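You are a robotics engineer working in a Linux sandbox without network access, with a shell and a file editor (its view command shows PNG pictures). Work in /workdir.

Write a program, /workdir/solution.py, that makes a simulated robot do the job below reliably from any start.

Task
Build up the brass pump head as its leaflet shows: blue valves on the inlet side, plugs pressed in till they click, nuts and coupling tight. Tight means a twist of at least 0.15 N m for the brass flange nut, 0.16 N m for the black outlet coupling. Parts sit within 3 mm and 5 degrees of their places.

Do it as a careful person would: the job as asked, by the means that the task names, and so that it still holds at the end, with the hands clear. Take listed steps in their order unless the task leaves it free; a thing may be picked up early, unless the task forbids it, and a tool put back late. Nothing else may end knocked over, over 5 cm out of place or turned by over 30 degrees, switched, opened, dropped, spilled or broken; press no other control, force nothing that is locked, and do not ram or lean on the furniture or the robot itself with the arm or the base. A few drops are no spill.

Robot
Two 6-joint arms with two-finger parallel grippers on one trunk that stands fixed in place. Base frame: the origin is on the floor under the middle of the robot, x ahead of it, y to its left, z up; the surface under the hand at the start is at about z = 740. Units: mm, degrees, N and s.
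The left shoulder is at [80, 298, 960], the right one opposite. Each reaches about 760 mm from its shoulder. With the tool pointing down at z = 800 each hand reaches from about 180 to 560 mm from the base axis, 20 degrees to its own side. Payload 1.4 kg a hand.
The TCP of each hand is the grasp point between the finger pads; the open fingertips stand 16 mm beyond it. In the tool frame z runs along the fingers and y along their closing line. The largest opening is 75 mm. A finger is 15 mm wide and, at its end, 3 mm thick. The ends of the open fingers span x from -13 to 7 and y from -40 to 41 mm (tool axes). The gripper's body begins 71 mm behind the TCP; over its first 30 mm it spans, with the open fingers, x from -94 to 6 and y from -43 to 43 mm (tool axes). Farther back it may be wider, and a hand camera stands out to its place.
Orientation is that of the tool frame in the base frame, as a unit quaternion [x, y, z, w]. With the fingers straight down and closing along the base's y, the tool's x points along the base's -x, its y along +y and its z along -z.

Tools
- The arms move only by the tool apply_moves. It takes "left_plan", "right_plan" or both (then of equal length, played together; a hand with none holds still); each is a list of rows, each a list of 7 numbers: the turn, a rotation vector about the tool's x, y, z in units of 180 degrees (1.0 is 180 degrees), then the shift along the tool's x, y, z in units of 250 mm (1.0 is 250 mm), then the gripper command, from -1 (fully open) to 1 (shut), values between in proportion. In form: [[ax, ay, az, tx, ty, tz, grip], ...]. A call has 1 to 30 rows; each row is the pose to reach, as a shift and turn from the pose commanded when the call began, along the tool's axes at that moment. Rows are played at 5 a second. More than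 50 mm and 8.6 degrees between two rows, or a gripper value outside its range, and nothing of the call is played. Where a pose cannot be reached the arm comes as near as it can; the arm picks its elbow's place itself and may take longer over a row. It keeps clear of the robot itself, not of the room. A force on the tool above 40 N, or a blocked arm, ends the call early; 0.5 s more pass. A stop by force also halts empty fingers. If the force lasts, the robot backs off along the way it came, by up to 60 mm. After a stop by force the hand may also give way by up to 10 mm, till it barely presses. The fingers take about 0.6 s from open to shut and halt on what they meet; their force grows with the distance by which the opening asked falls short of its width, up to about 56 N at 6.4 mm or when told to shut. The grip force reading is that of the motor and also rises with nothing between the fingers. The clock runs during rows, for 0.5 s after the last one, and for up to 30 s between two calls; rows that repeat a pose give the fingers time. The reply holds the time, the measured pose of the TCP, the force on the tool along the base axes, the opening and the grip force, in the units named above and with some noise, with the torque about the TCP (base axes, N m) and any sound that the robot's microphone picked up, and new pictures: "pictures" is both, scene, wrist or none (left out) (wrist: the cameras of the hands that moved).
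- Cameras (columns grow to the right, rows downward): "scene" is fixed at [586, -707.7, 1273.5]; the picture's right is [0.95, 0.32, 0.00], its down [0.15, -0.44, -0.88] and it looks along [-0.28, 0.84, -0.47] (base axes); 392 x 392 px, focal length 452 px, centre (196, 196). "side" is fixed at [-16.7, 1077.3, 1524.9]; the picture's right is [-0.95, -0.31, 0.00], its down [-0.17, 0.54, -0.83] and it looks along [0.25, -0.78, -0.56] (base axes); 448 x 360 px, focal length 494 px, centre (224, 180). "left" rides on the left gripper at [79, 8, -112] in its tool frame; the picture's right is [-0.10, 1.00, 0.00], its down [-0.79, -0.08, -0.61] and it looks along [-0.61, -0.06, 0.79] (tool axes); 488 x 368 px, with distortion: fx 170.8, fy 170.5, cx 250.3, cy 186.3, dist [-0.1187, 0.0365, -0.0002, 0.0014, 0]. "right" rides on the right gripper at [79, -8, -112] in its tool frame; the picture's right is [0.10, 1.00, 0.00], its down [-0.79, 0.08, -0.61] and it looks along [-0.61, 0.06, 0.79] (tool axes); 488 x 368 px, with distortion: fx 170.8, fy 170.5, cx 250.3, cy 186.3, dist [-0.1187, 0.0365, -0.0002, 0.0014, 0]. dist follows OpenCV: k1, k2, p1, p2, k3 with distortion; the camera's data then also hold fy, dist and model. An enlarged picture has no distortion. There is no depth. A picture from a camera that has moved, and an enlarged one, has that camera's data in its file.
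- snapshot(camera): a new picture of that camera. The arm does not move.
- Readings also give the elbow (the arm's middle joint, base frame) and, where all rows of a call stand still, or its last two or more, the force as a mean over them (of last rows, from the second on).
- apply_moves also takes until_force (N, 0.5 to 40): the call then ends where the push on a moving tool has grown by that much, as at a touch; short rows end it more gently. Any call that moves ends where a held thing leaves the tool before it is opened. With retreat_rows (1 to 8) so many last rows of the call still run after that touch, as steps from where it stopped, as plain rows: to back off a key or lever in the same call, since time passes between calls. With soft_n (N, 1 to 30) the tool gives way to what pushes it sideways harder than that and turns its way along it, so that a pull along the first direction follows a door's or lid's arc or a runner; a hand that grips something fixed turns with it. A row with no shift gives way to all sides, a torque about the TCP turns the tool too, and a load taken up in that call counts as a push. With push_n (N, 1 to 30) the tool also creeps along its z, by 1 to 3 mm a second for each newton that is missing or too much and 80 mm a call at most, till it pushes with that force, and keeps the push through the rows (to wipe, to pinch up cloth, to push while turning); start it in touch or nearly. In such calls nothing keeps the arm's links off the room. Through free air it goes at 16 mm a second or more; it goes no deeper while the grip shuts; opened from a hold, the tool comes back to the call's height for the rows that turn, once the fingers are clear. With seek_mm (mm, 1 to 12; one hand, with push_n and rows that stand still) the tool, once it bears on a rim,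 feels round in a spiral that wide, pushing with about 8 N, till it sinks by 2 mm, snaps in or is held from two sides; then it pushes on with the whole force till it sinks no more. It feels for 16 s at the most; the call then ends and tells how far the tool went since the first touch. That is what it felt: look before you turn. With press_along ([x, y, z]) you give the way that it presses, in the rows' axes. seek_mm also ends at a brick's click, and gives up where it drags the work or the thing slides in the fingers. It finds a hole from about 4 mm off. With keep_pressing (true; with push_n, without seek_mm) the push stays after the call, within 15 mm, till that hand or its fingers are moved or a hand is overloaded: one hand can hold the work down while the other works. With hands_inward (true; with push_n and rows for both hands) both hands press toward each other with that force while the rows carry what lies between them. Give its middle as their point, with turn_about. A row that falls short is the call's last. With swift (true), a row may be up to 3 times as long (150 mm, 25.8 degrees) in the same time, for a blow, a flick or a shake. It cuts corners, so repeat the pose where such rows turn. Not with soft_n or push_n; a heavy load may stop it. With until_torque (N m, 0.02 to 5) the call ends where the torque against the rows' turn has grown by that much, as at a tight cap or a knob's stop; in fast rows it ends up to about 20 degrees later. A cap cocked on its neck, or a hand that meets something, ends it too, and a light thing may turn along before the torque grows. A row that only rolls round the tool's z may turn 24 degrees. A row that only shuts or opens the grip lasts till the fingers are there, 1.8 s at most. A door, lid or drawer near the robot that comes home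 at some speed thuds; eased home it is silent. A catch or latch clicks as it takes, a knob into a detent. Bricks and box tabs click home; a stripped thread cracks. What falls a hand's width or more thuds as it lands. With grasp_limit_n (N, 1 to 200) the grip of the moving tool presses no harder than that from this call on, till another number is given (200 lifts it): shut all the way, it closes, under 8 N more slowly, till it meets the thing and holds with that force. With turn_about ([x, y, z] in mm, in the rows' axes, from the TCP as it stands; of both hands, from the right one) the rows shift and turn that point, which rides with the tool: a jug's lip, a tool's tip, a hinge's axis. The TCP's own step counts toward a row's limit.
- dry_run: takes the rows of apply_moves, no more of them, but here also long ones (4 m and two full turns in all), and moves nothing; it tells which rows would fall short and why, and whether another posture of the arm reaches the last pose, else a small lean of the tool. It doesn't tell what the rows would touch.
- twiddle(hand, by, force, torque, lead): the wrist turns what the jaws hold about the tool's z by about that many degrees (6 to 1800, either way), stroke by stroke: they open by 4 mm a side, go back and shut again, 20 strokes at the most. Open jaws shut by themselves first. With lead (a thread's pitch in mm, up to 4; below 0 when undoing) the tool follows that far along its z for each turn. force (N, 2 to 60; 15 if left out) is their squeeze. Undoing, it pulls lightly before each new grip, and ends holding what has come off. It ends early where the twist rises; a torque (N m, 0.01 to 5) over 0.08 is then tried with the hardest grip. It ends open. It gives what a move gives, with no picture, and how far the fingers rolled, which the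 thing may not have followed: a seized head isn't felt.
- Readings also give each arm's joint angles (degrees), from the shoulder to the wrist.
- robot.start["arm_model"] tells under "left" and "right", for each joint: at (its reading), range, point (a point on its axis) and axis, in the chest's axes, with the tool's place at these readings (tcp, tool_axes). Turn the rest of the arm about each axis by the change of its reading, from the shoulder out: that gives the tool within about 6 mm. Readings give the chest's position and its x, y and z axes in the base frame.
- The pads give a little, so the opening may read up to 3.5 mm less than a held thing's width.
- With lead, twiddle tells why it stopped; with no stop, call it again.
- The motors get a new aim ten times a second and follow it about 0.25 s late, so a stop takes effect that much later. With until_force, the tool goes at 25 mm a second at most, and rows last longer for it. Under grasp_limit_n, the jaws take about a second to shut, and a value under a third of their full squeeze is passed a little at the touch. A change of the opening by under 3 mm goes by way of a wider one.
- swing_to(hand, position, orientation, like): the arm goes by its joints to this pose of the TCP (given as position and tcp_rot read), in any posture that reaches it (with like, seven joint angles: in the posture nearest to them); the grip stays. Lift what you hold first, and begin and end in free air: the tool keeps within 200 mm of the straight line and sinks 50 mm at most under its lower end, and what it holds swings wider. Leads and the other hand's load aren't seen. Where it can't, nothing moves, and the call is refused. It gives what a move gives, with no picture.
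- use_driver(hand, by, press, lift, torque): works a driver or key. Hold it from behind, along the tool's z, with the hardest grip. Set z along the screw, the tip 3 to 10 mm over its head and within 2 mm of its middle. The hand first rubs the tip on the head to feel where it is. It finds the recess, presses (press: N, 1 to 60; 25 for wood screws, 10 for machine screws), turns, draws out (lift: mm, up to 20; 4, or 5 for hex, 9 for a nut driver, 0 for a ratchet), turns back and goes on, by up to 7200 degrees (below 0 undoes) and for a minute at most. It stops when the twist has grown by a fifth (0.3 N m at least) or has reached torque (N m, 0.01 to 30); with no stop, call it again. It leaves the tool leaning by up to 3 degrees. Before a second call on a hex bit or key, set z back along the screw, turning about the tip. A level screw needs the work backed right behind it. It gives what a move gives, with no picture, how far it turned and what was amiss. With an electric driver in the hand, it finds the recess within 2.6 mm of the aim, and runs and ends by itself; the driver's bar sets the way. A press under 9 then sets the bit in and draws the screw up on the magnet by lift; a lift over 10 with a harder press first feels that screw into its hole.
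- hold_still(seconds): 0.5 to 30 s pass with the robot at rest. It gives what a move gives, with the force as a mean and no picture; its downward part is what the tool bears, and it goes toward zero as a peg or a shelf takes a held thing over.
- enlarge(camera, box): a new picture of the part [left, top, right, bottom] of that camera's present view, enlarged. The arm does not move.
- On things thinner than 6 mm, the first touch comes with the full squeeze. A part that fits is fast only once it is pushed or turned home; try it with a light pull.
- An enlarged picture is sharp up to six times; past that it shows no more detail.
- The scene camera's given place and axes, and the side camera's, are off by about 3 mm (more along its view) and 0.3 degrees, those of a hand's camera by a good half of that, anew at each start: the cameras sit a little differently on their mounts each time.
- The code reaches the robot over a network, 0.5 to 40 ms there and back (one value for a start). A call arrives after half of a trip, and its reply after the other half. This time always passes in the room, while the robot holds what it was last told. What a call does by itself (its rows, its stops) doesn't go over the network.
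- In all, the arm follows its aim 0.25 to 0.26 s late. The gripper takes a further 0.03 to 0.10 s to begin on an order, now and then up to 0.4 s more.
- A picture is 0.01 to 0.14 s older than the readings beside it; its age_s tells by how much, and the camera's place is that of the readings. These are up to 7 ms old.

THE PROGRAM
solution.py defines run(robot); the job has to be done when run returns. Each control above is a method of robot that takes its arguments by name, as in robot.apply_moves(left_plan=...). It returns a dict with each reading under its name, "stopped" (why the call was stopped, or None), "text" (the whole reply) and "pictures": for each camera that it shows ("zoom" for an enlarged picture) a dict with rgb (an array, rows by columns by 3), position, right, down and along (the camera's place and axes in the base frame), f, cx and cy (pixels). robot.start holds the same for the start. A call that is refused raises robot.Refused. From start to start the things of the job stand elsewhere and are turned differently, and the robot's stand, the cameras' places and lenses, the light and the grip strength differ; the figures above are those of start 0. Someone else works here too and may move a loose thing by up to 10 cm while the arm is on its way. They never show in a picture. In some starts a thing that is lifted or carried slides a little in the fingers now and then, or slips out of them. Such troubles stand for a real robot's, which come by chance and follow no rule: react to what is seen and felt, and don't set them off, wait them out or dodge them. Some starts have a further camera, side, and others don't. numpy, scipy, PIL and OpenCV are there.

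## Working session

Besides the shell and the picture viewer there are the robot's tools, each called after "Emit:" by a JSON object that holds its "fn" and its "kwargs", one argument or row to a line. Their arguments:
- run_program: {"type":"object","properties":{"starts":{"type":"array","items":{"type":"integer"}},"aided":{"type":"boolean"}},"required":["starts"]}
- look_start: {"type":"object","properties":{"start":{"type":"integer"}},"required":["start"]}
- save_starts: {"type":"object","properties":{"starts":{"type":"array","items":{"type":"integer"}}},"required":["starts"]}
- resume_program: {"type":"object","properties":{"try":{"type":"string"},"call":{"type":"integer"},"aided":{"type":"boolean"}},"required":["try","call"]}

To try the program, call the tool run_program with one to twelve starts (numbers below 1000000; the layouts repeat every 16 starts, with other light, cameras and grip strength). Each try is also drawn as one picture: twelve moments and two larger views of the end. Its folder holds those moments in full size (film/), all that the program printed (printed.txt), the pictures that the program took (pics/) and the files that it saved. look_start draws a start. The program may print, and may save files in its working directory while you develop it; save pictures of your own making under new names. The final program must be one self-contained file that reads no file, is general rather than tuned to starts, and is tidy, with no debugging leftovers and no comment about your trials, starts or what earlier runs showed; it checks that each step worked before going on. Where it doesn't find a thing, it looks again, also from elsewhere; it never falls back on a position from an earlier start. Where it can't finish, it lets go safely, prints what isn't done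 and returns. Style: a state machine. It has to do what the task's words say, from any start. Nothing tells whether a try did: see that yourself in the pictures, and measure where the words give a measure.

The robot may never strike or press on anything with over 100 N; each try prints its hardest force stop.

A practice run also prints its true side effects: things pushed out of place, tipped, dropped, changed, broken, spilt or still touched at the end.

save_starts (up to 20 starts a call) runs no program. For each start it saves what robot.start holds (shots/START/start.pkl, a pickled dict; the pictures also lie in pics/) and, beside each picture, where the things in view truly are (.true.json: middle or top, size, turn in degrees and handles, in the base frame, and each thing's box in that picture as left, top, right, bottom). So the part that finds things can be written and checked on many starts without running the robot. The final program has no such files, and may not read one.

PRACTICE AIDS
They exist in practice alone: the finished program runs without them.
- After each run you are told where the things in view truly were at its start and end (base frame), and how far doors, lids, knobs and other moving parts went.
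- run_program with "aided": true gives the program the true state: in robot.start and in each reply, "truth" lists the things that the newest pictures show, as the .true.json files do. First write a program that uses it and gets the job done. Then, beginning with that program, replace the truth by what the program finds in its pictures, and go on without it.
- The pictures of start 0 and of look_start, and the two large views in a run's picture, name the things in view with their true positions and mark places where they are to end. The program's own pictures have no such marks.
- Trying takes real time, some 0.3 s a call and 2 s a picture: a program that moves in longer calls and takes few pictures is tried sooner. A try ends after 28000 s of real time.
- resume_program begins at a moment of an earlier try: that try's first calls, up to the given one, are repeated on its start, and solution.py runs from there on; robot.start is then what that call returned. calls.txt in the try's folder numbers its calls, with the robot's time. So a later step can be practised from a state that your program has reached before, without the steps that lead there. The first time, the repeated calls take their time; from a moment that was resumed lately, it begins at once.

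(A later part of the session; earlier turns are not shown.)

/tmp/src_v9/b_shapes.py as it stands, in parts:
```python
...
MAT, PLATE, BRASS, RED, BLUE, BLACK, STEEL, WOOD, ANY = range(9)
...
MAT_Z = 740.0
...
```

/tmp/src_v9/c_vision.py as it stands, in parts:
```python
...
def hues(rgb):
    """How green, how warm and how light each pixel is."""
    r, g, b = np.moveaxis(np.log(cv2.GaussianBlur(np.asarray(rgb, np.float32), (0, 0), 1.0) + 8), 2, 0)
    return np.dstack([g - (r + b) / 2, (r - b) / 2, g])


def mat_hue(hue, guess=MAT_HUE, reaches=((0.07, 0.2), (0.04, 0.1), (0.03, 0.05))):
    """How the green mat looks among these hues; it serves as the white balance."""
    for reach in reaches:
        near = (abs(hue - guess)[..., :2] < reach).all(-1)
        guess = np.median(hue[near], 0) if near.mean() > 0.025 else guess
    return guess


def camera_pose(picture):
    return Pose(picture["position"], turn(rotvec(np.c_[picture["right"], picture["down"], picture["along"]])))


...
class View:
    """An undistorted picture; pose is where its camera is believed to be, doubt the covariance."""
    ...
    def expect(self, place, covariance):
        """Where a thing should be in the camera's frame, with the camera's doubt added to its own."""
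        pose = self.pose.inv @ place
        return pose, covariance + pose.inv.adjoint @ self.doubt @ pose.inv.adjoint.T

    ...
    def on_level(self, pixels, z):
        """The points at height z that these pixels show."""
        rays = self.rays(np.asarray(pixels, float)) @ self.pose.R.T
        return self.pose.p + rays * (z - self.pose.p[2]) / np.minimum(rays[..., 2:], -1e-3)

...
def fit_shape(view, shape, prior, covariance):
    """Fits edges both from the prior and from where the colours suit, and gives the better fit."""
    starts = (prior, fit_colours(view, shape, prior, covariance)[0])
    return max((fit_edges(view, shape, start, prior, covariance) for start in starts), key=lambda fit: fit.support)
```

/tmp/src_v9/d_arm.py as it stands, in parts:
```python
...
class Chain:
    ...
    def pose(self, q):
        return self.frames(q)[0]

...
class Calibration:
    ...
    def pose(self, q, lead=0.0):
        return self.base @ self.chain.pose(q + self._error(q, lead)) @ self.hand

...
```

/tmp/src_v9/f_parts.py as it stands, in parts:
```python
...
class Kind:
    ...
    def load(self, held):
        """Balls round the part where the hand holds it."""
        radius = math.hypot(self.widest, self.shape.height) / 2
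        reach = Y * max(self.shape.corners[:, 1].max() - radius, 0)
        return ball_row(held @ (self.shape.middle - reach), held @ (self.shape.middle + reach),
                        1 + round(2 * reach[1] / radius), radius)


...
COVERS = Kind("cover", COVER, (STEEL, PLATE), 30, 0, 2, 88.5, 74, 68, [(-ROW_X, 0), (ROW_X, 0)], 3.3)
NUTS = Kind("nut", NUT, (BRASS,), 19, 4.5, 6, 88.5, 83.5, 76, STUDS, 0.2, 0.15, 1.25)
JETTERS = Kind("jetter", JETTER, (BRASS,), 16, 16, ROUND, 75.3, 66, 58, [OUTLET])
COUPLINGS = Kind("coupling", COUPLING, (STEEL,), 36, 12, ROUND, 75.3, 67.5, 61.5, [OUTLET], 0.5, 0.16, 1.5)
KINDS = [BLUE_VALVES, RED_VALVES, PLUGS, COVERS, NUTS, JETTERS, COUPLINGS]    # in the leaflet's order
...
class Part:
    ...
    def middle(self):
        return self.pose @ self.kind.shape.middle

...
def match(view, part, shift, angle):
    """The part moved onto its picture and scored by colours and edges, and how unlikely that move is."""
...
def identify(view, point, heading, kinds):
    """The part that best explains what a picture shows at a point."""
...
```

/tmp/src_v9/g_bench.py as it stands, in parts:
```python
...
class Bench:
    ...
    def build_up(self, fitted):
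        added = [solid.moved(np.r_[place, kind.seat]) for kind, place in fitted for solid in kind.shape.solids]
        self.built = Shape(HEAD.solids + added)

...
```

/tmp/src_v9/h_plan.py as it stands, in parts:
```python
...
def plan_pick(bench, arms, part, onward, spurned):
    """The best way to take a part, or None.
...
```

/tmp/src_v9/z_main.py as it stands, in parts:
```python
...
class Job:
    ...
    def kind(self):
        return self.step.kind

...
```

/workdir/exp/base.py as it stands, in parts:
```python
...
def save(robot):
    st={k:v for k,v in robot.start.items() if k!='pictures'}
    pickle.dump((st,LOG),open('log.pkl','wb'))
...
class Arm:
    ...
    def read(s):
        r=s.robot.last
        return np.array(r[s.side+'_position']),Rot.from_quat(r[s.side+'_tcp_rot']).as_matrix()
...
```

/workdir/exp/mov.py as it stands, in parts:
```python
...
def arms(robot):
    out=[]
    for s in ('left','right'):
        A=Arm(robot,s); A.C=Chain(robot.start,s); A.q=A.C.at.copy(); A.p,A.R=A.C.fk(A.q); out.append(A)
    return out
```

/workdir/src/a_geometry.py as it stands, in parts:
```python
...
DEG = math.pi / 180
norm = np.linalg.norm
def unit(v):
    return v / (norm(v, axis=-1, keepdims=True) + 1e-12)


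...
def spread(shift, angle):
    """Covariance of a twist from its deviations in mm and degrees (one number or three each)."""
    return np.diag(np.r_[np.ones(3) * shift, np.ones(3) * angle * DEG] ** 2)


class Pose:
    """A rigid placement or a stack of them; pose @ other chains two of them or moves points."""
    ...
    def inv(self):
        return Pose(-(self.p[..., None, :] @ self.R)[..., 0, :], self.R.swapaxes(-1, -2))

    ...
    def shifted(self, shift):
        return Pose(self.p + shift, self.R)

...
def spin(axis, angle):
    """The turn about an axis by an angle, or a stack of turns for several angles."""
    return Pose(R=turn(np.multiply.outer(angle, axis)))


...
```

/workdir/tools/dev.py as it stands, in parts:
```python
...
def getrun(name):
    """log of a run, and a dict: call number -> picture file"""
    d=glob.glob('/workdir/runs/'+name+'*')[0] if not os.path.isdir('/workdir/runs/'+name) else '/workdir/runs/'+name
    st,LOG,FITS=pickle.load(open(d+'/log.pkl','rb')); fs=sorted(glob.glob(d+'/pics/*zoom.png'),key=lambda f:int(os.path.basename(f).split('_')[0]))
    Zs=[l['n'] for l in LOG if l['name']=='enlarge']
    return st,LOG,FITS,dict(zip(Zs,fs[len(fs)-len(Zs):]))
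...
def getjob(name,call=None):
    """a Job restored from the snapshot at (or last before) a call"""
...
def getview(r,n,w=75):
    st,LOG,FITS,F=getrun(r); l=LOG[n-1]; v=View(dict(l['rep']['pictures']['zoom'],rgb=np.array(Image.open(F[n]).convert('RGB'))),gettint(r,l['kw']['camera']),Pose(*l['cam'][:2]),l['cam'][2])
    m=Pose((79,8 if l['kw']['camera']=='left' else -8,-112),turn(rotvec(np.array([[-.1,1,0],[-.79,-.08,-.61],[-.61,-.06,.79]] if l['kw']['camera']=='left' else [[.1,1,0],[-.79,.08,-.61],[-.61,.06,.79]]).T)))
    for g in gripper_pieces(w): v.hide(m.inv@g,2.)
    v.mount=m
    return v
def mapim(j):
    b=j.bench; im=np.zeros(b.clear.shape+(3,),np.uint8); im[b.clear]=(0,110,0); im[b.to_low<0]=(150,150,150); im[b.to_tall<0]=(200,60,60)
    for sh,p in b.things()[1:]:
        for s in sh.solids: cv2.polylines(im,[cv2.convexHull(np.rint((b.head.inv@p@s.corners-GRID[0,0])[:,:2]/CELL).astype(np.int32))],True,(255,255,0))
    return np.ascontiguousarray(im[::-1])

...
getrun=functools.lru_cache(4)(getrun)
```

```bash
cd /workdir && cat > /tmp/t152.py <<'EOF'
from dev import *
d='runs/028_start152'; tint=mat_hue(hues(np.array(Image.open(d+'/pics/000_right.png').convert('RGB'))))
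ims=[]
for n in (1014,1019,1024,1028,1033,1050,1061,1071,1086,1096,1119,1135):
    J=json.load(open(f'{d}/pics/{n}_zoom.json')); J['rgb']=np.array(Image.open(f'{d}/pics/{n}_zoom.png').convert('RGB'))
    v=View(J,tint); b=cv2.GaussianBlur(v.stuff[...,BRASS],(0,0),15); h,w=b.shape; b[:h//4]=0;b[-h//4:]=0;b[:,:w//4]=0;b[:,-w//4:]=0
    r,c=np.unravel_index(b.argmax(),b.shape); out=[]
    for dz in (-10,-5,0,5,10,15,20):
        v.pose=camera_pose(J).shifted(dz*Z); p=identify(v,v.on_level([c,r],747),0,[NUTS]); out.append(f'{dz}:{p.score:.2f} {p.middle[:2].round()} {p.pose.tilt/DEG:.0f}')
    print(n,J['position'],' | '.join(out))
EOF
./py /tmp/t152.py; for r in runs/027_*; do echo $r; grep -E "identify|rake|hooked|dragged|MISHAP|plan " $r/notes.txt | cut -c1-150 | tail -14; done | head -120
```

```text
1014 [668.1, -154.9, 796.3] -10:0.15 [703. -83.] 0 | -5:0.31 [709. -73.] 96 | 0:0.42 [713. -65.] 88 | 5:0.49 [716. -57.] 84 | 10:0.50 [723. -45.] 0 | 15:0.75 [728. -35.] 0 | 20:0.80 [732. -27.] 0
1019 [591.0, -54.9, 775.3] -10:0.10 [630. -26.] 0 | -5:0.02 [660. -40.] 0 | 0:0.20 [684. -39.] 180 | 5:0.32 [688. -37.] 92 | 10:0.43 [708. -35.] 180 | 15:0.59 [721. -31.] 0 | 20:0.76 [732. -30.] 0
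1024 [452.4, -161.1, 1005.1] -10:0.58 [679. -58.] 0 | -5:0.62 [683. -56.] 0 | 0:0.67 [688. -54.] 0 | 5:0.74 [693. -52.] 0 | 10:0.76 [697. -50.] 0 | 15:0.80 [702. -48.] 0 | 20:0.81 [706. -46.] 0
1028 [659.5, -150.3, 796.1] -10:0.17 [704. -81.] 0 | -5:0.24 [708. -66.] 0 | 0:0.42 [710. -62.] 92 | 5:0.49 [715. -55.] 83 | 10:0.54 [723. -43.] 0 | 15:0.78 [728. -33.] 0 | 20:0.80 [733. -25.] 0
1033 [589.9, -55.5, 774.4] -10:0.11 [626. -26.] 0 | -5:0.05 [662. -36.] 0 | 0:0.16 [672. -42.] 96 | 5:0.24 [687. -41.] 0 | 10:0.39 [707. -36.] 0 | 15:0.48 [717. -32.] 0 | 20:0.76 [733. -29.] 0
1050 [708.3, -170.5, 798.4] -10:0.17 [721. -90.] 0 | -5:0.36 [728. -82.] 91 | 0:0.39 [730. -75.] 92 | 5:0.46 [730. -67.] 82 | 10:0.49 [734. -53.] 0 | 15:0.71 [736. -43.] 0 | 20:0.78 [738. -35.] 0
1061 [706.2, -171.5, 793.6] -10:0.15 [720. -97.] 101 | -5:0.24 [727. -87.] 92 | 0:0.37 [728. -78.] 91 | 5:0.45 [730. -72.] 89 | 10:0.49 [734. -54.] 0 | 15:0.70 [735. -43.] 0 | 20:0.78 [738. -34.] 0
1071 [705.7, -172.2, 794.0] -10:0.14 [729. -96.] 180 | -5:0.24 [730. -84.] 180 | 0:0.33 [732. -72.] 0 | 5:0.41 [731. -61.] 0 | 10:0.48 [733. -54.] 0 | 15:0.69 [735. -44.] 0 | 20:0.77 [737. -35.] 0
1086 [698.9, -164.3, 790.3] -10:0.12 [712. -93.] 0 | -5:0.21 [723. -79.] 180 | 0:0.29 [727. -70.] 0 | 5:0.45 [725. -64.] 84 | 10:0.51 [728. -61.] 88 | 15:0.69 [733. -39.] 0 | 20:0.80 [735. -29.] 0
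1096 [694.8, -165.7, 785.9] -10:0.14 [719. -96.] 94 | -5:0.20 [721. -88.] 96 | 0:0.30 [721. -74.] 89 | 5:0.40 [728. -58.] 0 | 10:0.49 [728. -48.] 0 | 15:0.70 [732. -38.] 0 | 20:0.81 [734. -29.] 0
1119 [695.0, -166.0, 786.0] -10:0.10 [718. -99.] 99 | -5:0.16 [713. -85.] 0 | 0:0.26 [725. -73.] 0 | 5:0.40 [728. -59.] 0 | 10:0.47 [727. -48.] 0 | 15:0.70 [731. -39.] 0 | 20:0.80 [734. -29.] 0
1135 [456.1, -153.7, 1003.6] -10:0.64 [676. -58.] 93 | -5:0.63 [685. -55.] 0 | 0:0.70 [689. -53.] 0 | 5:0.76 [694. -51.] 0 | 10:0.80 [698. -49.] 0 | 15:0.81 [703. -47.] 0 | 20:0.82 [707. -45.] 0
runs/027_start104
[102 142s]   plan None
[102 142s]   plan None
[102 142s]   rake -16.18 [20. 68. 64. -1. 3. 51.] 52.00 [-39.53 -30.62 0.]
[107 158s]   identify nut 0.73 [658.9 -46. 746.9] tilt 0 heading -1
[107 158s]   plan None
[107 158s]   plan None
[107 158s]   rake -18.32 [20. 70. 62. 1. 3. 51.] 52.00 [-39.41 -30.77 0.]
[111 178s]   hooked [-0.59 1.02 0.5]
[113 181s]   dragged [-29.62 -17.53 -2.22] [-39.41 -30.77 0.] [-0.55 0.77 2. 5.55 0.13 -1.47] [8.2 4.6 -0.3]
[119 186s]   identify coupling 0.47 [749.3 -125.6 758.] tilt 97 heading -38
[120 186s]   identify nut 0.76 [623.1 -69.8 746.9] tilt 0 heading 0
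[120 186s]   plan right 9.15 [25. 69. 54. 24. 17. 19.] lean 40
[124 192s]   identify nut 0.71 [626.7 -66.8 746.9] tilt 0 heading 60
[124 192s]   plan right 8.93 [25. 71. 51. 26. 17. 19.] lean 40
runs/027_start120
[130 226s]   plan None
[130 226s]   plan None
[130 226s]   rake -13.18 [18. 67. 68. -2. -3. 47.] 52.00 [-15.22 -19.83 0.]
[135 246s]   hooked [0.99 1.1 -0.22]
[137 248s]   dragged [-6.07 -5.28 -2.64] [-15.22 -19.83 0.] [-0.63 0.7 2.49 5.19 0.61 -1.36] [7.6 4.1 0.2]
[143 253s]   identify coupling 0.50 [750.5 -130.6 758.7] tilt 88 heading -47
[144 253s]   identify nut 0.75 [634.9 -66.7 746.9] tilt 0 heading 39
[144 253s]   plan None
[144 253s]   plan None
[144 253s]   rake -6.48 [26. 65. 68. 3. 4. -48.] 48.00 [-59.83 -45.23 0.]
[148 270s]   identify nut 0.76 [637. -65.1 746.9] tilt 0 heading 1
[148 270s]   plan right 10.77 [25. 75. 42. 30. 16. 18.] lean 40
[152 275s]   identify nut 0.68 [640.7 -64.2 747.] tilt 0 heading 16
[152 275s]   plan right 9.82 [23. 73. 45. 26. 5. 5.] lean 40
runs/027_start136
[159 245s]   plan None
[159 245s]   rake -15.98 [18. 65. 70. -3. -3. 46.] 52.00 [-14.97 -20.02 0.]
[164 262s]   identify nut 0.66 [637.8 -49.3 746.6] tilt 0 heading 4
[164 262s]   plan None
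[164 262s]   plan None
[164 262s]   rake 4.91 [19. 64. 73. -5. 2. 50.] 52.00 [-58.73 -46.64 0.]
[169 282s]   hooked [-1.9 -0.98 -6.76]
[171 285s]   dragged [-47.94 -33.35 -8.4] [-58.73 -46.64 0.] [-0.59 0.58 2.4 4.6 0.18 -1.78] [6.1 4.2 -0.9]
[177 290s]   identify coupling 0.49 [749.2 -121.3 755.9] tilt 95 heading -40
[178 290s]   identify nut 0.78 [593.6 -84.5 746.9] tilt 0 heading 2
[178 290s]   plan right 8.89 [25. 55. 88. -7. 18. 14.] lean 50
[182 296s]   identify jetter 0.66 [559.4 -165.9 752.8] tilt 0 heading 0
[183 296s]   identify nut 0.81 [592.9 -82. 746.8] tilt 0 heading 3
[183 296s]   plan right 6.75 [25. 55. 88. -7. 18. 14.] lean 50
runs/027_start24
[144 241s]   plan None
[144 241s]   plan None
[144 241s]   rake -14.67 [18. 65. 71. -4. -3. 46.] 52.00 [-15.31 -19.77 0.]
[148 258s]   identify nut 0.62 [638.3 -61.9 746.6] tilt 0 heading 42
[148 258s]   plan None
[148 258s]   plan None
[148 258s]   rake -2.10 [18. 65. 72. -4. -3. 46.] 52.00 [-15.26 -19.8 0.]
[153 280s]   hooked [-0.86 -0.03 -2.77]
[155 282s]   dragged [-8.35 -5.42 -7.07] [-15.26 -19.8 0.] [-0.72 0.47 2.73 4.75 0.62 -1.41] [8.4 4.4 0.2]
[162 287s]   identify jetter 0.81 [613. -126.6 753.] tilt 0 heading 0
[163 287s]   identify nut 0.75 [634.7 -68.3 746.9] tilt 0 heading 7
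[163 287s]   plan right 9.22 [24. 72. 48. 25. 11. 12.] lean 40
[167 295s]   identify nut 0.70 [637.8 -65.7 746.9] tilt 0 heading 28
[167 295s]   plan right 7.99 [21. 64. 69. 0. -5. -6.] lean 50
runs/027_start40
[62 63s]   plan None
[62 63s]   rake -10.26 [20. 86. 37. -1. -22. -63.] 64.00 [-69.49 -28.23 0.]
[67 77s]   identify nut 0.75 [766.5 42.6 746.9] tilt 0 heading 8
[68 77s] MISHAP the nut doesn't lie as it did
[73 86s]   identify coupling 0.48 [748.9 -127.3 758.6] tilt 84 heading -51
[73 86s]   plan None
[73 86s]   plan None
[81 94s]   identify coupling 0.53 [751.4 -130. 754.7] tilt 97 heading -36
[110 125s]   identify red valve 0.52 [174.8 291.9 750.6] tilt 87 heading -43
[112 125s]   plan None
[112 125s]   plan None
[144 163s]   identify plug 0.50 [744.2 -111.6 753.7] tilt 83 heading -129
[144 163s]   plan None
[144 163s]   plan None
runs/027_start56
[80 98s]   rake -8.53 [17. 86. 39. -5. -4. 62.] 64.00 [-69.05 -29.28 0.]
[85 107s]   identify nut 0.75 [712.9 -18.9 746.5] tilt 0 heading -20
[85 107s]   plan None
[85 107s]   plan None
[85 107s]   rake -6.58 [18. 86. 38. -5. -4. 62.] 64.00 [-68.89 -29.66 0.]
[89 120s]   hooked [-2.09 0.11 -2.61]
[91 123s]   dragged [-60.67 -23.27 -5.87] [-68.89 -29.66 0.] [-0.32 0.88 2.34 4.82 -0.6 -1.97] [9. 3.3 0.4]
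[97 128s]   identify plug 0.48 [737.4 -104. 753.3] tilt 87 heading -127
[98 128s]   identify jetter 0.78 [590. -119.7 748.] tilt 89 heading -148
[99 128s]   identify nut 0.78 [657.6 -44.6 746.8] tilt 0 heading 36
[100 128s]   identify plug 0.46 [492.9 -65.2 752.6] tilt 83 heading 119
[100 128s]   plan right 7.11 [20. 73. 52. 11. -12. -12.] lean 50
[104 136s]   identify nut 0.75 [660.8 -41.4 746.9] tilt 0 heading 40
[104 136s]   plan right 7.28 [19. 75. 47. 14. -15. -15.] lean 50
runs/027_start8
[125 203s]   plan None
[125 203s]   plan None
[125 203s]   rake -4.96 [18. 62. 77. -7. -3. 47.] 52.00 [-69.7 -27.7 0.]
[129 220s]   identify nut 0.57 [626.6 -74.9 746.8] tilt 0 heading 59
[129 220s]   plan None
[129 220s]   plan None
[129 220s]   rake -5.32 [18. 62. 77. -7. -3. 47.] 52.00 [-69.7 -27.69 0.]
[134 242s]   hooked [0.09 0.61 -1.7]
[136 245s]   dragged [-54.81 -21.02 -4.33] [-69.7 -27.69 0.] [-0.21 0.55 1.84 5.29 -0.23 -0.95] [5.7 2.9 0.4]
[142 249s]   identify coupling 0.48 [752.9 -134.8 755.2] tilt 95 heading -39
[143 249s]   identify nut 0.76 [568.8 -95.2 746.9] tilt 0 heading -2
[143 249s]   plan right 6.40 [27. 53. 93. -8. 22. 18.] lean 50
[147 255s]   identify nut 0.73 [570.2 -95. 746.8] tilt 0 heading -1
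[147 255s]   plan right 5.97 [27. 53. 93. -8. 22. 18.] lean 50
runs/027_start88
[80 100s]   plan None
[80 100s]   plan None
[80 100s]   rake -18.53 [19. 70. 62. 0. 2. 59.] 52.00 [-39.67 -30.43 0.]
[84 117s]   identify nut 0.74 [660.1 -50. 746.8] tilt 0 heading 0
[84 117s]   plan None
[84 117s]   plan None
[84 117s]   rake -19.38 [21. 69. 68. -8. 9. 63.] 56.00 [-39.61 -30.52 0.]
[88 131s]   hooked [-0.78 0.66 -2.24]
[90 134s]   dragged [-32.68 -18.83 -8.21] [-39.61 -30.52 0.] [-0.62 0.54 2.11 5.06 -0.27 -1.54] [6.7 4.2 0.]
[96 139s]   identify plug 0.49 [733.4 -109.5 753.5] tilt 88 heading -126
[97 139s]   identify nut 0.77 [628.4 -70.7 746.9] tilt 0 heading 2
[97 139s]   plan right 9.06 [24. 73. 46. 28. 15. 17.] lean 40
[101 145s]   identify nut 0.76 [634.8 -67.4 747.] tilt 0 heading 3
[101 145s]   plan right 9.80 [24. 75. 40. 30. 14. 16.] lean 40
```

```bash
cd /workdir && sed -n 168,245p src/c_vision.py; sed -n '/^def spread(/,/^def combinations/p' src/a_geometry.py; cat > /tmp/tz.py <<'EOF'
from dev import *
import re
for r in sorted(glob.glob('runs/027_*'))+sorted(glob.glob('runs/025_*'))[:3]:
    r=os.path.basename(r); N=open(f'runs/{r}/notes.txt').read().split('\n'); st,LOG,FITS,F=getrun(r); state=''; last=None
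    for l in N:
        m=re.match(r'\[(\d+) \d+s\] +([A-Z_]+)',l)
        if m:
            if state=='APPROACH' and last:
                n,k,sc,mid,tilt,hd=last; kind=next(x for x in KINDS if x.name==k)
                if tilt==0 and kind is not COVERS:
                    v=getview(r,n,40); part=Part(kind,Pose([*mid[:2],MAT_Z])@spin(Z,hd*DEG))
                    pr=v.pose.inv@part.pose; f=fit_shape(v,kind.shape,pr,spread([8,8,6],[1,1,15])); w=v.pose@f.pose
                    cov=v.expect(part.pose,np.zeros((6,6)))[1]
                    print(r,n,k,sc,mid[:2],'camz %.0f'%(v.pose.p[2]-740),'free: sup %.2f dz %.1f tilt %.1f'%(f.support,w.p[2]-MAT_Z,w.tilt/DEG),'sigma',np.sqrt(np.diag(cov))[:3])
            state=m[2]; last=None
        m=re.match(r'\[(\d+) \d+s\] +identify (.*) (\d\.\d\d) \[(.*)\] tilt (\d+) heading (-?\d+)',l)
        if m: last=(int(m[1]),m[2],float(m[3]),np.array(m[4].split(),float),int(m[5]),int(m[6]))
EOF
./py /tmp/tz.py
```

```text
def visible_edges(view, shape, pose):
    """Edge points that the picture should show, their normals in it, and the stuff on each side."""
    eye = pose.inv.p
    step = max(4 * norm(shape.middle - eye) / view.f, shape.radius / 55)
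    points, tangents = shape.edges(eye, min(step, shape.radius / 8))
    seen = pose @ points
    keep = view.index(view.pixels(seen), 4)[2] & (seen[:, 2] > 20) & view.unscreened(seen)
    keep[keep] = shape.cast(eye, unit(points[keep] - eye))[0] > norm(points[keep] - eye, axis=1) - 0.8
    points, tangents = points[keep], tangents[keep]
    pixels = view.pixels(pose @ points)
    along = unit(view.pixels(pose @ (points + 0.1 * tangents)) - pixels)
    normals = np.c_[-along[:, 1], along[:, 0]]
    aside = normals * np.maximum(2.0, 0.8 * view.f / seen[keep, 2:])
    sides = [shape.cast(eye, view.rays(pixels + s * aside) @ pose.R)[1] for s in (-1, 1)]
    return points, pixels, normals, sides


def edge_candidates(view, pixels, normals, sides, reach, most=4):
    """Offsets along each normal at which the picture has a likely edge, and their weights."""
    offsets = np.arange(-reach - 1, reach + 1.1, 0.5)
    line = pixels[:, None] + normals[:, None] * offsets[:, None]
    along = np.c_[normals[:, 1], -normals[:, 0]][:, None]
    tone = sum(cv2.remap(view.tone, (line + along * t).astype(np.float32), None, cv2.INTER_CUBIC,
                         borderMode=cv2.BORDER_REPLICATE) for t in (-1.5, 0, 1.5)) / 3
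    slope = np.gradient(tone, 0.5, axis=1)
    grey = slope.mean(2, keepdims=True)
    strength = norm(grey + 2 * (slope - grey), axis=2)
    before, here, after = strength[:, :-2], strength[:, 1:-1], strength[:, 2:]
    place = offsets[1:-1] + 0.25 * (after - before) / np.maximum(2 * here - before - after, 1e-6)
    near, far = (view.index(line[:, 1:-1] + normals[:, None] * s)[:2] for s in (-2.5, 2.5))
    a, b = sides[0][:, None], sides[1][:, None]
    change = view.stuff[(*near, a)] - view.stuff[(*far, a)] + view.stuff[(*far, b)] - view.stuff[(*near, b)]
    suits = np.where(a == b, 0.6, 0.15 + np.clip(change, 0, 0.85))
    weight = ((here > before) & (here >= after)) * suits * here ** 2 / (here ** 2 + 0.06 ** 2)
    top = np.argsort(-weight, axis=1)[:, :most]
    return np.clip(np.take_along_axis(place, top, 1), -99, 99), np.take_along_axis(weight, top, 1)


def fit_edges(view, shape, start, prior, covariance, widths=((5, 3, 2, 1.5), (1.5, 1, 1))):
    """Draws a shape's edges onto the picture's, from the pose start and held by a prior.

    The shape may swell a little as a seventh unknown, so that its size isn't taken for distance.
    """
    pose, stiffness = start, np.eye(7) / 0.15 ** 2
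    stiffness[:6, :6] = np.linalg.inv(covariance)
    for stage in widths:
        points, pixels, normals, sides = visible_edges(view, shape, pose)
        if len(points) < 12:
            return Fit(start, np.zeros((6, 6)), np.zeros(6), 0.0, 0)
        places, weights = edge_candidates(view, pixels, normals, sides, 2.5 * stage[0])
        seen = pose @ points
        push = np.c_[normals, -(normals * seen[:, :2]).sum(1) / seen[:, 2]] * view.f / seen[:, 2:] @ pose.R
        jacobian = np.c_[push, np.cross(points, push), (push * (points - shape.middle)).sum(1) / shape.radius]
        step, back = np.zeros(7), np.r_[pose.twist_to(prior), 0]
        for width in np.repeat(stage, 3):
            likely = weights * np.exp(-0.5 * ((places - (jacobian @ step)[:, None]) / width) ** 2)
            total = likely.sum(1)
            target = (likely * places).sum(1) / (total + 1e-9)
            trust = total / (total + 0.15)
            weighted = jacobian.T * trust * min(1.0, 100 / len(points)) / width
            information = weighted @ jacobian
            step = np.linalg.solve(information + stiffness, weighted @ target + stiffness @ back)
        pose = pose.twisted(step[:6])
    information -= np.outer(information[6], information[6]) / (information[6, 6] + stiffness[6, 6])
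    pull = weighted @ (target - jacobian @ step)
    return Fit(pose, information[:6, :6], pull[:6], trust.mean(), len(points))


def surprise(prior, covariance, pose):
    """The squared distance of a pose from a prior, in units of its spread."""
    move = prior.twist_to(pose)
    return move @ np.linalg.solve(covariance, move)


def fit_shape(view, shape, prior, covariance):
    """Fits edges both from the prior and from where the colours suit, and gives the better fit."""
    starts = (prior, fit_colours(view, shape, prior, covariance)[0])
    return max((fit_edges(view, shape, start, prior, covariance) for start in starts), key=lambda fit: fit.support)
def spread(shift, angle):
    """Covariance of a twist from its deviations in mm and degrees (one number or three each)."""
    return np.diag(np.r_[np.ones(3) * shift, np.ones(3) * angle * DEG] ** 2)


class Pose:
    """A rigid placement or a stack of them; pose @ other chains two of them or moves points."""

    def __init__(self, p=(0, 0, 0), R=np.eye(3)):
        self.p, self.R = np.asarray(p, float), np.asarray(R, float)
        if self.p.shape[:-1] != self.R.shape[:-2]:
            self.p, self.R = self.p + 0 * self.R[..., 0], self.R + 0 * self.p[..., None]

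    def __matmul__(self, other):
        if isinstance(other, Pose):
            return Pose((self.R @ other.p[..., None])[..., 0] + self.p, self.R @ other.R)
        points = np.asarray(other)
        return points @ self.R.swapaxes(-1, -2) + (self.p if points.ndim == 1 else self.p[..., None, :])

    def __getitem__(self, k):
        return Pose(self.p[k], self.R[k])

    @property
    def inv(self):
        return Pose(-(self.p[..., None, :] @ self.R)[..., 0, :], self.R.swapaxes(-1, -2))

    @property
    def up(self):
        return self.R[..., 2]

    @property
    def tilt(self):
        return np.arccos(np.clip(self.R[..., 2, 2], -1, 1))

    @property
    def yaw(self):
        return np.arctan2(self.R[..., 1, 0] - self.R[..., 0, 1], self.R[..., 0, 0] + self.R[..., 1, 1])

    @property
    def adjoint(self):
        """Turns a twist in this pose's own axes into one in the outer axes."""
        return np.block([[self.R, skew(self.p) @ self.R], [np.zeros((3, 3)), self.R]])

    def shifted(self, shift):
        return Pose(self.p + shift, self.R)

    def twisted(self, twist):
        return self @ Pose(twist[..., :3], turn(twist[..., 3:]))

    def twist_to(self, other):
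        step = self.inv @ other
        return np.concatenate([step.p, rotvec(step.R)], -1)


def spin(axis, angle):
    """The turn about an axis by an angle, or a stack of turns for several angles."""
    return Pose(R=turn(np.multiply.outer(angle, axis)))


def ball(centre, radius):
    """Points all over a sphere."""
    return centre + radius * np.r_[ring(8), [Z, -Z], (ring(8) + Z) * 0.71, (ring(8) - Z) * 0.71]


def spread_about(pose, pivot, shift, angle):
    """Covariance of a pose's twist, from deviations given in the frame pivot."""
    adjoint = (pose.inv @ pivot).adjoint
    return adjoint @ spread(shift, angle) @ adjoint.T


def combinations(*choices):
027_start104 66 nut 0.79 [727.9 -24.8] camz 62 free: sup 0.78 dz -1.1 tilt 0.7 sigma [3.73 3.61 3.75]
027_start104 85 nut 0.81 [714.4 -24.8] camz 66 free: sup 0.76 dz -0.1 tilt 0.7 sigma [2.79 2.95 2.78]
027_start104 89 nut 0.76 [713.2 -30.4] camz 57 free: sup 0.77 dz -1.1 tilt 0.5 sigma [3.16 2.91 2.67]
027_start104 107 nut 0.73 [658.9 -46. ] camz 83 free: sup 0.75 dz -0.2 tilt 0.4 sigma [2.38 2.4  2.1 ]
027_start104 124 nut 0.71 [626.7 -66.8] camz 101 free: sup 0.76 dz 0.0 tilt 0.1 sigma [1.49 1.75 1.5 ]
027_start120 67 nut 0.81 [730.  -25.4] camz 68 free: sup 0.74 dz -0.0 tilt 0.5 sigma [2.98 2.94 2.61]
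027_start120 86 nut 0.81 [714.6 -29.9] camz 65 free: sup 0.75 dz -1.1 tilt 0.6 sigma [2.36 2.54 2.44]
027_start120 90 nut 0.76 [716.3 -28.2] camz 59 free: sup 0.75 dz 0.3 tilt 0.5 sigma [2.85 2.68 2.3 ]
027_start120 94 nut 0.8 [714.2 -29.8] camz 55 free: sup 0.76 dz -1.2 tilt 0.6 sigma [2.4  2.57 2.5 ]
027_start120 112 nut 0.73 [657.3 -50.1] camz 75 free: sup 0.76 dz -1.4 tilt 0.6 sigma [2.19 2.23 2.02]
027_start120 130 nut 0.73 [645.3 -57.6] camz 83 free: sup 0.75 dz -1.2 tilt 0.4 sigma [1.94 2.02 1.75]
027_start120 148 nut 0.76 [637.  -65.1] camz 100 free: sup 0.72 dz -0.5 tilt 0.1 sigma [1.94 1.93 1.61]
027_start120 152 nut 0.68 [640.7 -64.2] camz 106 free: sup 0.74 dz 0.7 tilt 0.5 sigma [1.42 1.49 1.32]
027_start136 68 nut 0.71 [718.2 -27.5] camz 59 free: sup 0.75 dz -4.6 tilt 1.0 sigma [3.66 3.55 3.69]
027_start136 87 nut 0.76 [720.4 -19.5] camz 61 free: sup 0.76 dz -2.9 tilt 0.7 sigma [3.28 3.2  3.45]
027_start136 106 nut 0.76 [719.7 -13.4] camz 55 free: sup 0.73 dz -1.7 tilt 0.2 sigma [2.93 3.06 3.43]
027_start136 124 nut 0.76 [705.9 -18. ] camz 67 free: sup 0.73 dz -2.2 tilt 0.5 sigma [2.65 2.85 2.89]
027_start136 142 nut 0.69 [670.7 -29.1] camz 73 free: sup 0.74 dz -2.0 tilt 0.5 sigma [2.51 2.58 2.42]
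027_start136 159 nut 0.72 [640.8 -50.8] camz 77 free: sup 0.71 dz -1.6 tilt 0.3 sigma [1.7  1.84 1.75]
027_start136 164 nut 0.66 [637.8 -49.3] camz 81 free: sup 0.75 dz -2.7 tilt 0.3 sigma [2.13 2.22 2.03]
027_start136 183 nut 0.81 [592.9 -82. ] camz 76 free: sup 0.75 dz -1.0 tilt 0.3 sigma [1.8  1.49 1.31]
027_start24 69 nut 0.8 [725.5 -27.9] camz 60 free: sup 0.80 dz -0.9 tilt 0.9 sigma [2.69 2.55 2.36]
027_start24 88 nut 0.79 [708.2 -33. ] camz 65 free: sup 0.77 dz -1.6 tilt 0.7 sigma [2.4  2.54 2.44]
027_start24 105 nut 0.76 [653.2 -53. ] camz 75 free: sup 0.74 dz -0.3 tilt 0.1 sigma [1.55 1.57 1.44]
027_start24 109 nut 0.63 [648.7 -54. ] camz 81 free: sup 0.78 dz -2.5 tilt 0.4 sigma [2.17 2.19 2.03]
027_start24 126 nut 0.75 [646.5 -57.1] camz 78 free: sup 0.76 dz -0.3 tilt 0.4 sigma [1.48 1.53 1.31]
027_start24 130 nut 0.68 [641.9 -57.9] camz 83 free: sup 0.78 dz -2.6 tilt 0.4 sigma [2.13 2.17 1.99]
027_start24 148 nut 0.62 [638.3 -61.9] camz 79 free: sup 0.77 dz -2.1 tilt 0.4 sigma [1.96 2.   1.69]
027_start24 167 nut 0.7 [637.8 -65.7] camz 104 free: sup 0.77 dz 0.0 tilt 0.1 sigma [1.27 1.36 1.2 ]
027_start40 67 nut 0.75 [766.5  42.6] camz 59 free: sup 0.78 dz -0.8 tilt 0.8 sigma [3.72 3.72 4.  ]
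027_start56 67 nut 0.75 [715.2 -29.7] camz 62 free: sup 0.77 dz -4.0 tilt 1.0 sigma [3.7  3.57 3.74]
027_start56 85 nut 0.75 [712.9 -18.9] camz 55 free: sup 0.75 dz -2.2 tilt 0.4 sigma [3.11 3.08 3.5 ]
027_start56 104 nut 0.75 [660.8 -41.4] camz 76 free: sup 0.76 dz -0.4 tilt 0.3 sigma [1.91 2.05 2.42]
027_start8 69 nut 0.69 [726.6 -35.5] camz 68 free: sup 0.72 dz -2.1 tilt 0.5 sigma [2.99 2.95 2.59]
027_start8 87 nut 0.73 [713.8 -37.6] camz 65 free: sup 0.71 dz -0.7 tilt 0.7 sigma [2.37 2.56 2.44]
027_start8 91 nut 0.73 [709.9 -38.8] camz 56 free: sup 0.73 dz -1.7 tilt 0.3 sigma [2.63 2.48 2.19]
027_start8 94 nut 0.73 [713.2 -37.4] camz 64 free: sup 0.71 dz -1.0 tilt 0.7 sigma [2.36 2.55 2.44]
027_start8 112 nut 0.65 [659.7 -57.1] camz 81 free: sup 0.72 dz -0.9 tilt 0.6 sigma [2.09 2.15 1.82]
027_start8 129 nut 0.57 [626.6 -74.9] camz 81 free: sup 0.64 dz -1.6 tilt 0.5 sigma [2.05 2.   1.67]
027_start8 147 nut 0.73 [570.2 -95. ] camz 76 free: sup 0.73 dz -1.2 tilt 0.7 sigma [1.8  1.49 1.09]
027_start88 67 nut 0.75 [715.3 -34.3] camz 60 free: sup 0.75 dz -2.7 tilt 1.1 sigma [3.77 3.62 3.74]
027_start88 84 nut 0.74 [660.1 -50. ] camz 86 free: sup 0.70 dz -1.0 tilt 0.5 sigma [2.7  2.71 2.63]
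027_start88 101 nut 0.76 [634.8 -67.4] camz 110 free: sup 0.73 dz 1.5 tilt 0.4 sigma [1.8  1.78 2.25]
025_start103 68 blue valve 0.85 [435.  57.] camz 137 free: sup 0.82 dz 0.9 tilt 0.8 sigma [1.87 1.7  1.78]
025_start103 90 blue valve 0.86 [504.6 111.6] camz 115 free: sup 0.81 dz 0.4 tilt 0.8 sigma [1.41 1.24 1.42]
025_start103 108 blue valve 0.83 [462.9 194.6] camz 86 free: sup 0.81 dz 0.6 tilt 1.0 sigma [1.42 1.21 1.51]
025_start103 129 red valve 0.84 [638.8 130.7] camz 91 free: sup 0.79 dz -0.5 tilt 0.8 sigma [1.7  1.4  1.44]
025_start103 163 red valve 0.85 [ 318.9 -150.4] camz 113 free: sup 0.82 dz -1.4 tilt 0.6 sigma [1.51 1.45 1.22]
025_start103 182 red valve 0.85 [336.7 158.2] camz 110 free: sup 0.82 dz -0.1 tilt 0.6 sigma [1.35 1.36 1.22]
025_start103 207 plug 0.7 [690.2  14.6] camz 84 free: sup 0.64 dz -1.0 tilt 0.4 sigma [0.91 0.97 0.97]
025_start103 233 plug 0.77 [428.6 103.3] camz 110 free: sup 0.62 dz 0.0 tilt 0.2 sigma [1.21 1.02 1.17]
025_start103 262 plug 0.79 [362.8  68.1] camz 133 free: sup 0.65 dz -0.2 tilt 0.3 sigma [1.1  1.2  0.99]
025_start103 291 plug 0.76 [515.8 223.7] camz 84 free: sup 0.62 dz -0.7 tilt 0.3 sigma [1.48 1.08 1.32]
025_start103 320 plug 0.78 [394.2 176.9] camz 108 free: sup 0.65 dz 0.2 tilt 0.6 sigma [1.01 1.05 1.08]
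025_start103 345 plug 0.77 [684.3 235.5] camz 89 free: sup 0.63 dz -0.8 tilt 0.6 sigma [1.37 1.25 1.17]
025_start103 435 nut 0.84 [ 584.5 -281.7] camz 125 free: sup 0.78 dz -0.2 tilt 0.5 sigma [0.91 0.94 0.83]
025_start103 538 nut 0.82 [ 679.  -182.9] camz 74 free: sup 0.75 dz -0.2 tilt 0.4 sigma [0.84 0.89 0.84]
025_start103 745 nut 0.78 [ 635.2 -267.9] camz 101 free: sup 0.76 dz 0.0 tilt 0.3 sigma [0.88 0.88 0.8 ]
025_start103 880 nut 0.82 [ 691.  -302.1] camz 81 free: sup 0.74 dz -0.2 tilt 0.1 sigma [0.91 0.95 0.86]
025_start103 1148 jetter 0.82 [ 358.5 -326.4] camz 157 free: sup 0.82 dz -0.2 tilt 0.4 sigma [0.99 0.93 0.87]
025_start103 1165 coupling 0.68 [ 367.3 -208. ] camz 154 free: sup 0.64 dz -2.2 tilt 1.6 sigma [0.93 0.82 0.83]
025_start109 67 blue valve 0.85 [516.8   0.2] camz 137 free: sup 0.80 dz -0.3 tilt 0.4 sigma [1.27 1.26 1.27]
025_start109 86 blue valve 0.75 [191.7  62.8] camz 175 free: sup 0.71 dz 1.1 tilt 0.8 sigma [1.26 1.29 1.29]
025_start109 97 blue valve 0.78 [192.3  62.2] camz 216 free: sup 0.81 dz -0.2 tilt 0.4 sigma [1.56 1.51 1.05]
025_start109 121 blue valve 0.86 [432.5 227.4] camz 158 free: sup 0.82 dz -0.2 tilt 0.3 sigma [1.92 1.59 1.39]
025_start109 142 red valve 0.86 [387.5  41.9] camz 191 free: sup 0.79 dz -0.2 tilt 0.3 sigma [2.1  2.36 0.98]
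025_start109 161 red valve 0.86 [276.8  37.2] camz 175 free: sup 0.80 dz -0.5 tilt 0.6 sigma [0.89 0.95 0.83]
025_start109 184 red valve 0.82 [171.5 159.4] camz 227 free: sup 0.78 dz 1.2 tilt 0.5 sigma [2.02 1.76 1.55]
025_start109 211 plug 0.69 [ 486.3 -124.1] camz 171 free: sup 0.60 dz -0.2 tilt 0.2 sigma [0.97 0.9  0.81]
025_start109 234 plug 0.76 [521.4 -62.8] camz 154 free: sup 0.63 dz -0.6 tilt 0.6 sigma [0.89 0.9  0.96]
025_start109 257 plug 0.78 [335.6  76.7] camz 151 free: sup 0.63 dz -0.9 tilt 0.4 sigma [0.87 0.87 0.86]
025_start109 281 plug 0.76 [488.4  51.8] camz 109 free: sup 0.63 dz 0.0 tilt 0.1 sigma [1.35 1.14 1.  ]
025_start109 312 plug 0.79 [428.4 118.2] camz 130 free: sup 0.66 dz 0.1 tilt 0.2 sigma [1.33 1.   1.01]
025_start109 340 plug 0.76 [297.3 128.6] camz 151 free: sup 0.62 dz -1.0 tilt 0.5 sigma [0.93 0.91 0.94]
025_start109 421 nut 0.74 [ 529.6 -211.1] camz 179 free: sup 0.70 dz 0.3 tilt 0.1 sigma [0.94 0.92 0.87]
025_start109 521 nut 0.78 [ 529.4 -268.4] camz 165 free: sup 0.71 dz -1.6 tilt 0.6 sigma [0.83 0.85 0.86]
025_start109 741 nut 0.71 [ 452.  -356.2] camz 179 free: sup 0.71 dz -1.5 tilt 1.0 sigma [0.86 0.85 0.79]
025_start109 756 nut 0.77 [ 509.1 -427.6] camz 164 free: sup 0.68 dz -0.3 tilt 1.0 sigma [0.87 0.89 0.93]
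025_start109 1015 nut 0.76 [265.6  22.9] camz 163 free: sup 0.69 dz -1.4 tilt 0.4 sigma [0.79 0.81 0.75]
025_start109 1209 jetter 0.79 [ 369.6 -368.6] camz 190 free: sup 0.75 dz -0.5 tilt 0.0 sigma [0.81 0.8  0.74]
025_start109 1231 coupling 0.64 [ 314.8 -336.5] camz 184 free: sup 0.59 dz -4.8 tilt 1.9 sigma [0.84 0.78 0.74]
025_start110 70 blue valve 0.87 [373.8 223.3] camz 179 free: sup 0.79 dz -0.7 tilt 0.5 sigma [1.54 1.15 1.  ]
025_start110 93 blue valve 0.87 [277.4 358.1] camz 176 free: sup 0.80 dz -0.4 tilt 0.4 sigma [1.83 1.65 1.15]
025_start110 114 blue valve 0.84 [404.1 377.4] camz 191 free: sup 0.77 dz 0.2 tilt 0.5 sigma [1.6 1.5 1.1]
025_start110 136 red valve 0.88 [573.2 176.5] camz 139 free: sup 0.81 dz -0.4 tilt 0.3 sigma [1.19 1.08 1.09]
025_start110 156 red valve 0.86 [468.1 295.4] camz 176 free: sup 0.79 dz -0.1 tilt 0.5 sigma [1.17 1.04 0.96]
025_start110 177 red valve 0.85 [200.7 240.3] camz 204 free: sup 0.78 dz 0.7 tilt 0.4 sigma [1.41 1.15 1.02]
025_start110 227 red valve 0.78 [155.9 161.4] camz 257 free: sup 0.78 dz 1.7 tilt 0.6 sigma [1.33 1.19 1.17]
025_start110 255 plug 0.77 [547.4   0.1] camz 110 free: sup 0.64 dz -0.3 tilt 0.4 sigma [0.89 0.96 0.9 ]
025_start110 279 plug 0.79 [253.4 194.5] camz 170 free: sup 0.63 dz -0.8 tilt 0.9 sigma [0.91 0.86 0.82]
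025_start110 305 plug 0.82 [271.4 286.4] camz 185 free: sup 0.69 dz -0.9 tilt 1.3 sigma [1.11 0.89 0.84]
025_start110 328 plug 0.8 [541.7 313.5] camz 152 free: sup 0.66 dz -0.2 tilt 0.5 sigma [0.93 0.97 0.93]
025_start110 352 plug 0.79 [454.8 365.7] camz 152 free: sup 0.64 dz -0.3 tilt 0.1 sigma [1.02 0.99 0.9 ]
025_start110 378 plug 0.79 [192.6 299.6] camz 201 free: sup 0.82 dz -4.2 tilt 5.0 sigma [1.27 1.1  0.9 ]
025_start110 470 nut 0.73 [526.4 -61.4] camz 145 free: sup 0.67 dz -0.4 tilt 0.2 sigma [1.16 1.19 1.01]
025_start110 571 nut 0.77 [321.4 220.5] camz 179 free: sup 0.73 dz -0.4 tilt 0.5 sigma [0.91 0.8  0.78]
025_start110 770 nut 0.77 [ 386.2 -203.9] camz 163 free: sup 0.68 dz -0.3 tilt 0.5 sigma [1.19 0.95 0.88]
025_start110 867 nut 0.81 [ 480.4 -211.7] camz 127 free: sup 0.73 dz -0.7 tilt 0.3 sigma [1.07 1.03 0.92]
025_start110 1031 jetter 0.79 [ 330.7 -260.9] camz 189 free: sup 0.77 dz 0.3 tilt 0.2 sigma [1.16 0.92 0.86]
025_start110 1050 coupling 0.62 [ 232.6 -122.5] camz 184 free: sup 0.55 dz -2.9 tilt 1.4 sigma [0.9  0.99 0.85]
```

```bash
cd /workdir && cat > /tmp/tr.py <<'EOF'
from dev import *
import dev
r='027_start104'; st,SN=pickle.load(open(f'runs/{r}/snaps.pkl','rb')); print(sorted(SN))
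j=getjob(r,sorted(SN)[1]); b=j.bench
b.build_up([(k,p) for k in (COVERS,NUTS) for p in k.places])
nut=max((p for p in b.parts if p.kind is NUTS),key=lambda p:p.middle[0]); arm=j.arms[1]
print(arm.chain.foot,b.head.p,nut.middle,[(p.kind.name,p.middle[:2].round()) for p in b.parts if p.middle[1]<0])
Image.fromarray(mapim(j)).resize((800,1000),0).save('view/map.png')
allp=[p for p in b.parts if p.kind in (JETTERS,COUPLINGS)]
base=nut.pose; way=unit((arm.chain.foot-nut.middle)*(X+Y))
for leans in ([40,50],[40,45,50,53,55]):
  dev.LEANS=np.array(leans)*DEG
  for parts in (allp,[p for p in allp if p.kind is COUPLINGS]):
    print(leans,[p.kind.name for p in parts])
    for d in range(0,81,10):
        out=[]
        for yaw in range(0,60,10):
            nut.pose=Pose(base.p+d*way)@spin(Z,yaw*DEG); b.parts=parts+[nut]
            p=plan_pick(b,[arm],nut,lambda a,h:0,[]); out.append('  -  ' if not p else '%5.1f'%p.cost)
        print('  r=%.0f'%norm((nut.middle-arm.chain.foot)[:2]),*out)
EOF
./py /tmp/tr.py
```

```text
[61, 66, 80, 89, 102, 107, 120, 124]
[  60. -300.  960.] [544.49 100.94 740.  ] [727.87 -24.79 746.75] [('cover', array([425., -41.])), ('blue valve', array([354., -45.])), ('blue valve', array([313.,  -5.])), ('coupling', array([ 534., -199.])), ('jetter', array([ 611., -111.])), ('nut', array([ 502., -151.])), ('nut', array([ 660., -210.])), ('nut', array([ 691., -151.])), ('nut', array([728., -25.]))]
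[40, 50] ['coupling', 'jetter']
  r=722   -     -     -     -     -     -  
  r=712   -     -     -     -     -     -  
  r=702   -     -     -     -     -     -  
  r=692   -     -     -     -     -     -  
  r=682   -     -     -     -     -     -  
  r=672   -     6.6   5.5   5.7   -     -  
  r=662   6.7   4.8   4.4   4.4   5.1   -  
  r=652   4.9   4.1   3.9   3.9   4.4   6.4
  r=642   4.3   3.9   3.7   3.7   4.4   5.5
[40, 50] ['coupling']
  r=722   -     -     -     -     -     -  
  r=712   -     -     -     -     -     -  
  r=702   -     -     -     -     -     -  
  r=692   -     -     -     -     -     -  
  r=682   -     -     -     -     -     -  
  r=672   -     6.6   5.5   5.7   -     -  
  r=662   6.7   4.8   4.4   4.4   5.1   -  
  r=652   4.9   4.1   3.9   3.9   4.4   6.4
  r=642   4.3   3.9   3.7   3.7   4.4   5.5
[40, 45, 50, 53, 55] ['coupling', 'jetter']
  r=722   -     -     -     -     -     -  
  r=712   -     -     -     -     -     -  
  r=702   -     -     -     -     -     -  
  r=692   -     -     7.1   7.5   -     -  
  r=682   -     6.5   5.6   5.6   6.6   -  
  r=672   8.2   5.3   4.6   4.6   5.3   7.3
  r=662   5.8   4.5   4.1   4.1   4.4   5.7
  r=652   4.7   4.1   3.9   3.9   4.3   6.4
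  r=642   4.3   3.9   3.7   3.7   4.4   5.3
[40, 45, 50, 53, 55] ['coupling']
  r=722   -     -     -     -     -     -  
  r=712   -     -     -     -     -     -  
  r=702   -     -     -     -     -     -  
  r=692   -     -     7.1   7.5   -     -  
  r=682   -     6.5   5.6   5.6   6.6   -  
  r=672   8.2   5.3   4.6   4.6   5.3   7.3
  r=662   5.8   4.5   4.1   4.1   4.4   5.7
  r=652   4.7   4.1   3.9   3.9   4.3   6.4
  r=642   4.3   3.9   3.7   3.7   4.4   5.3
```

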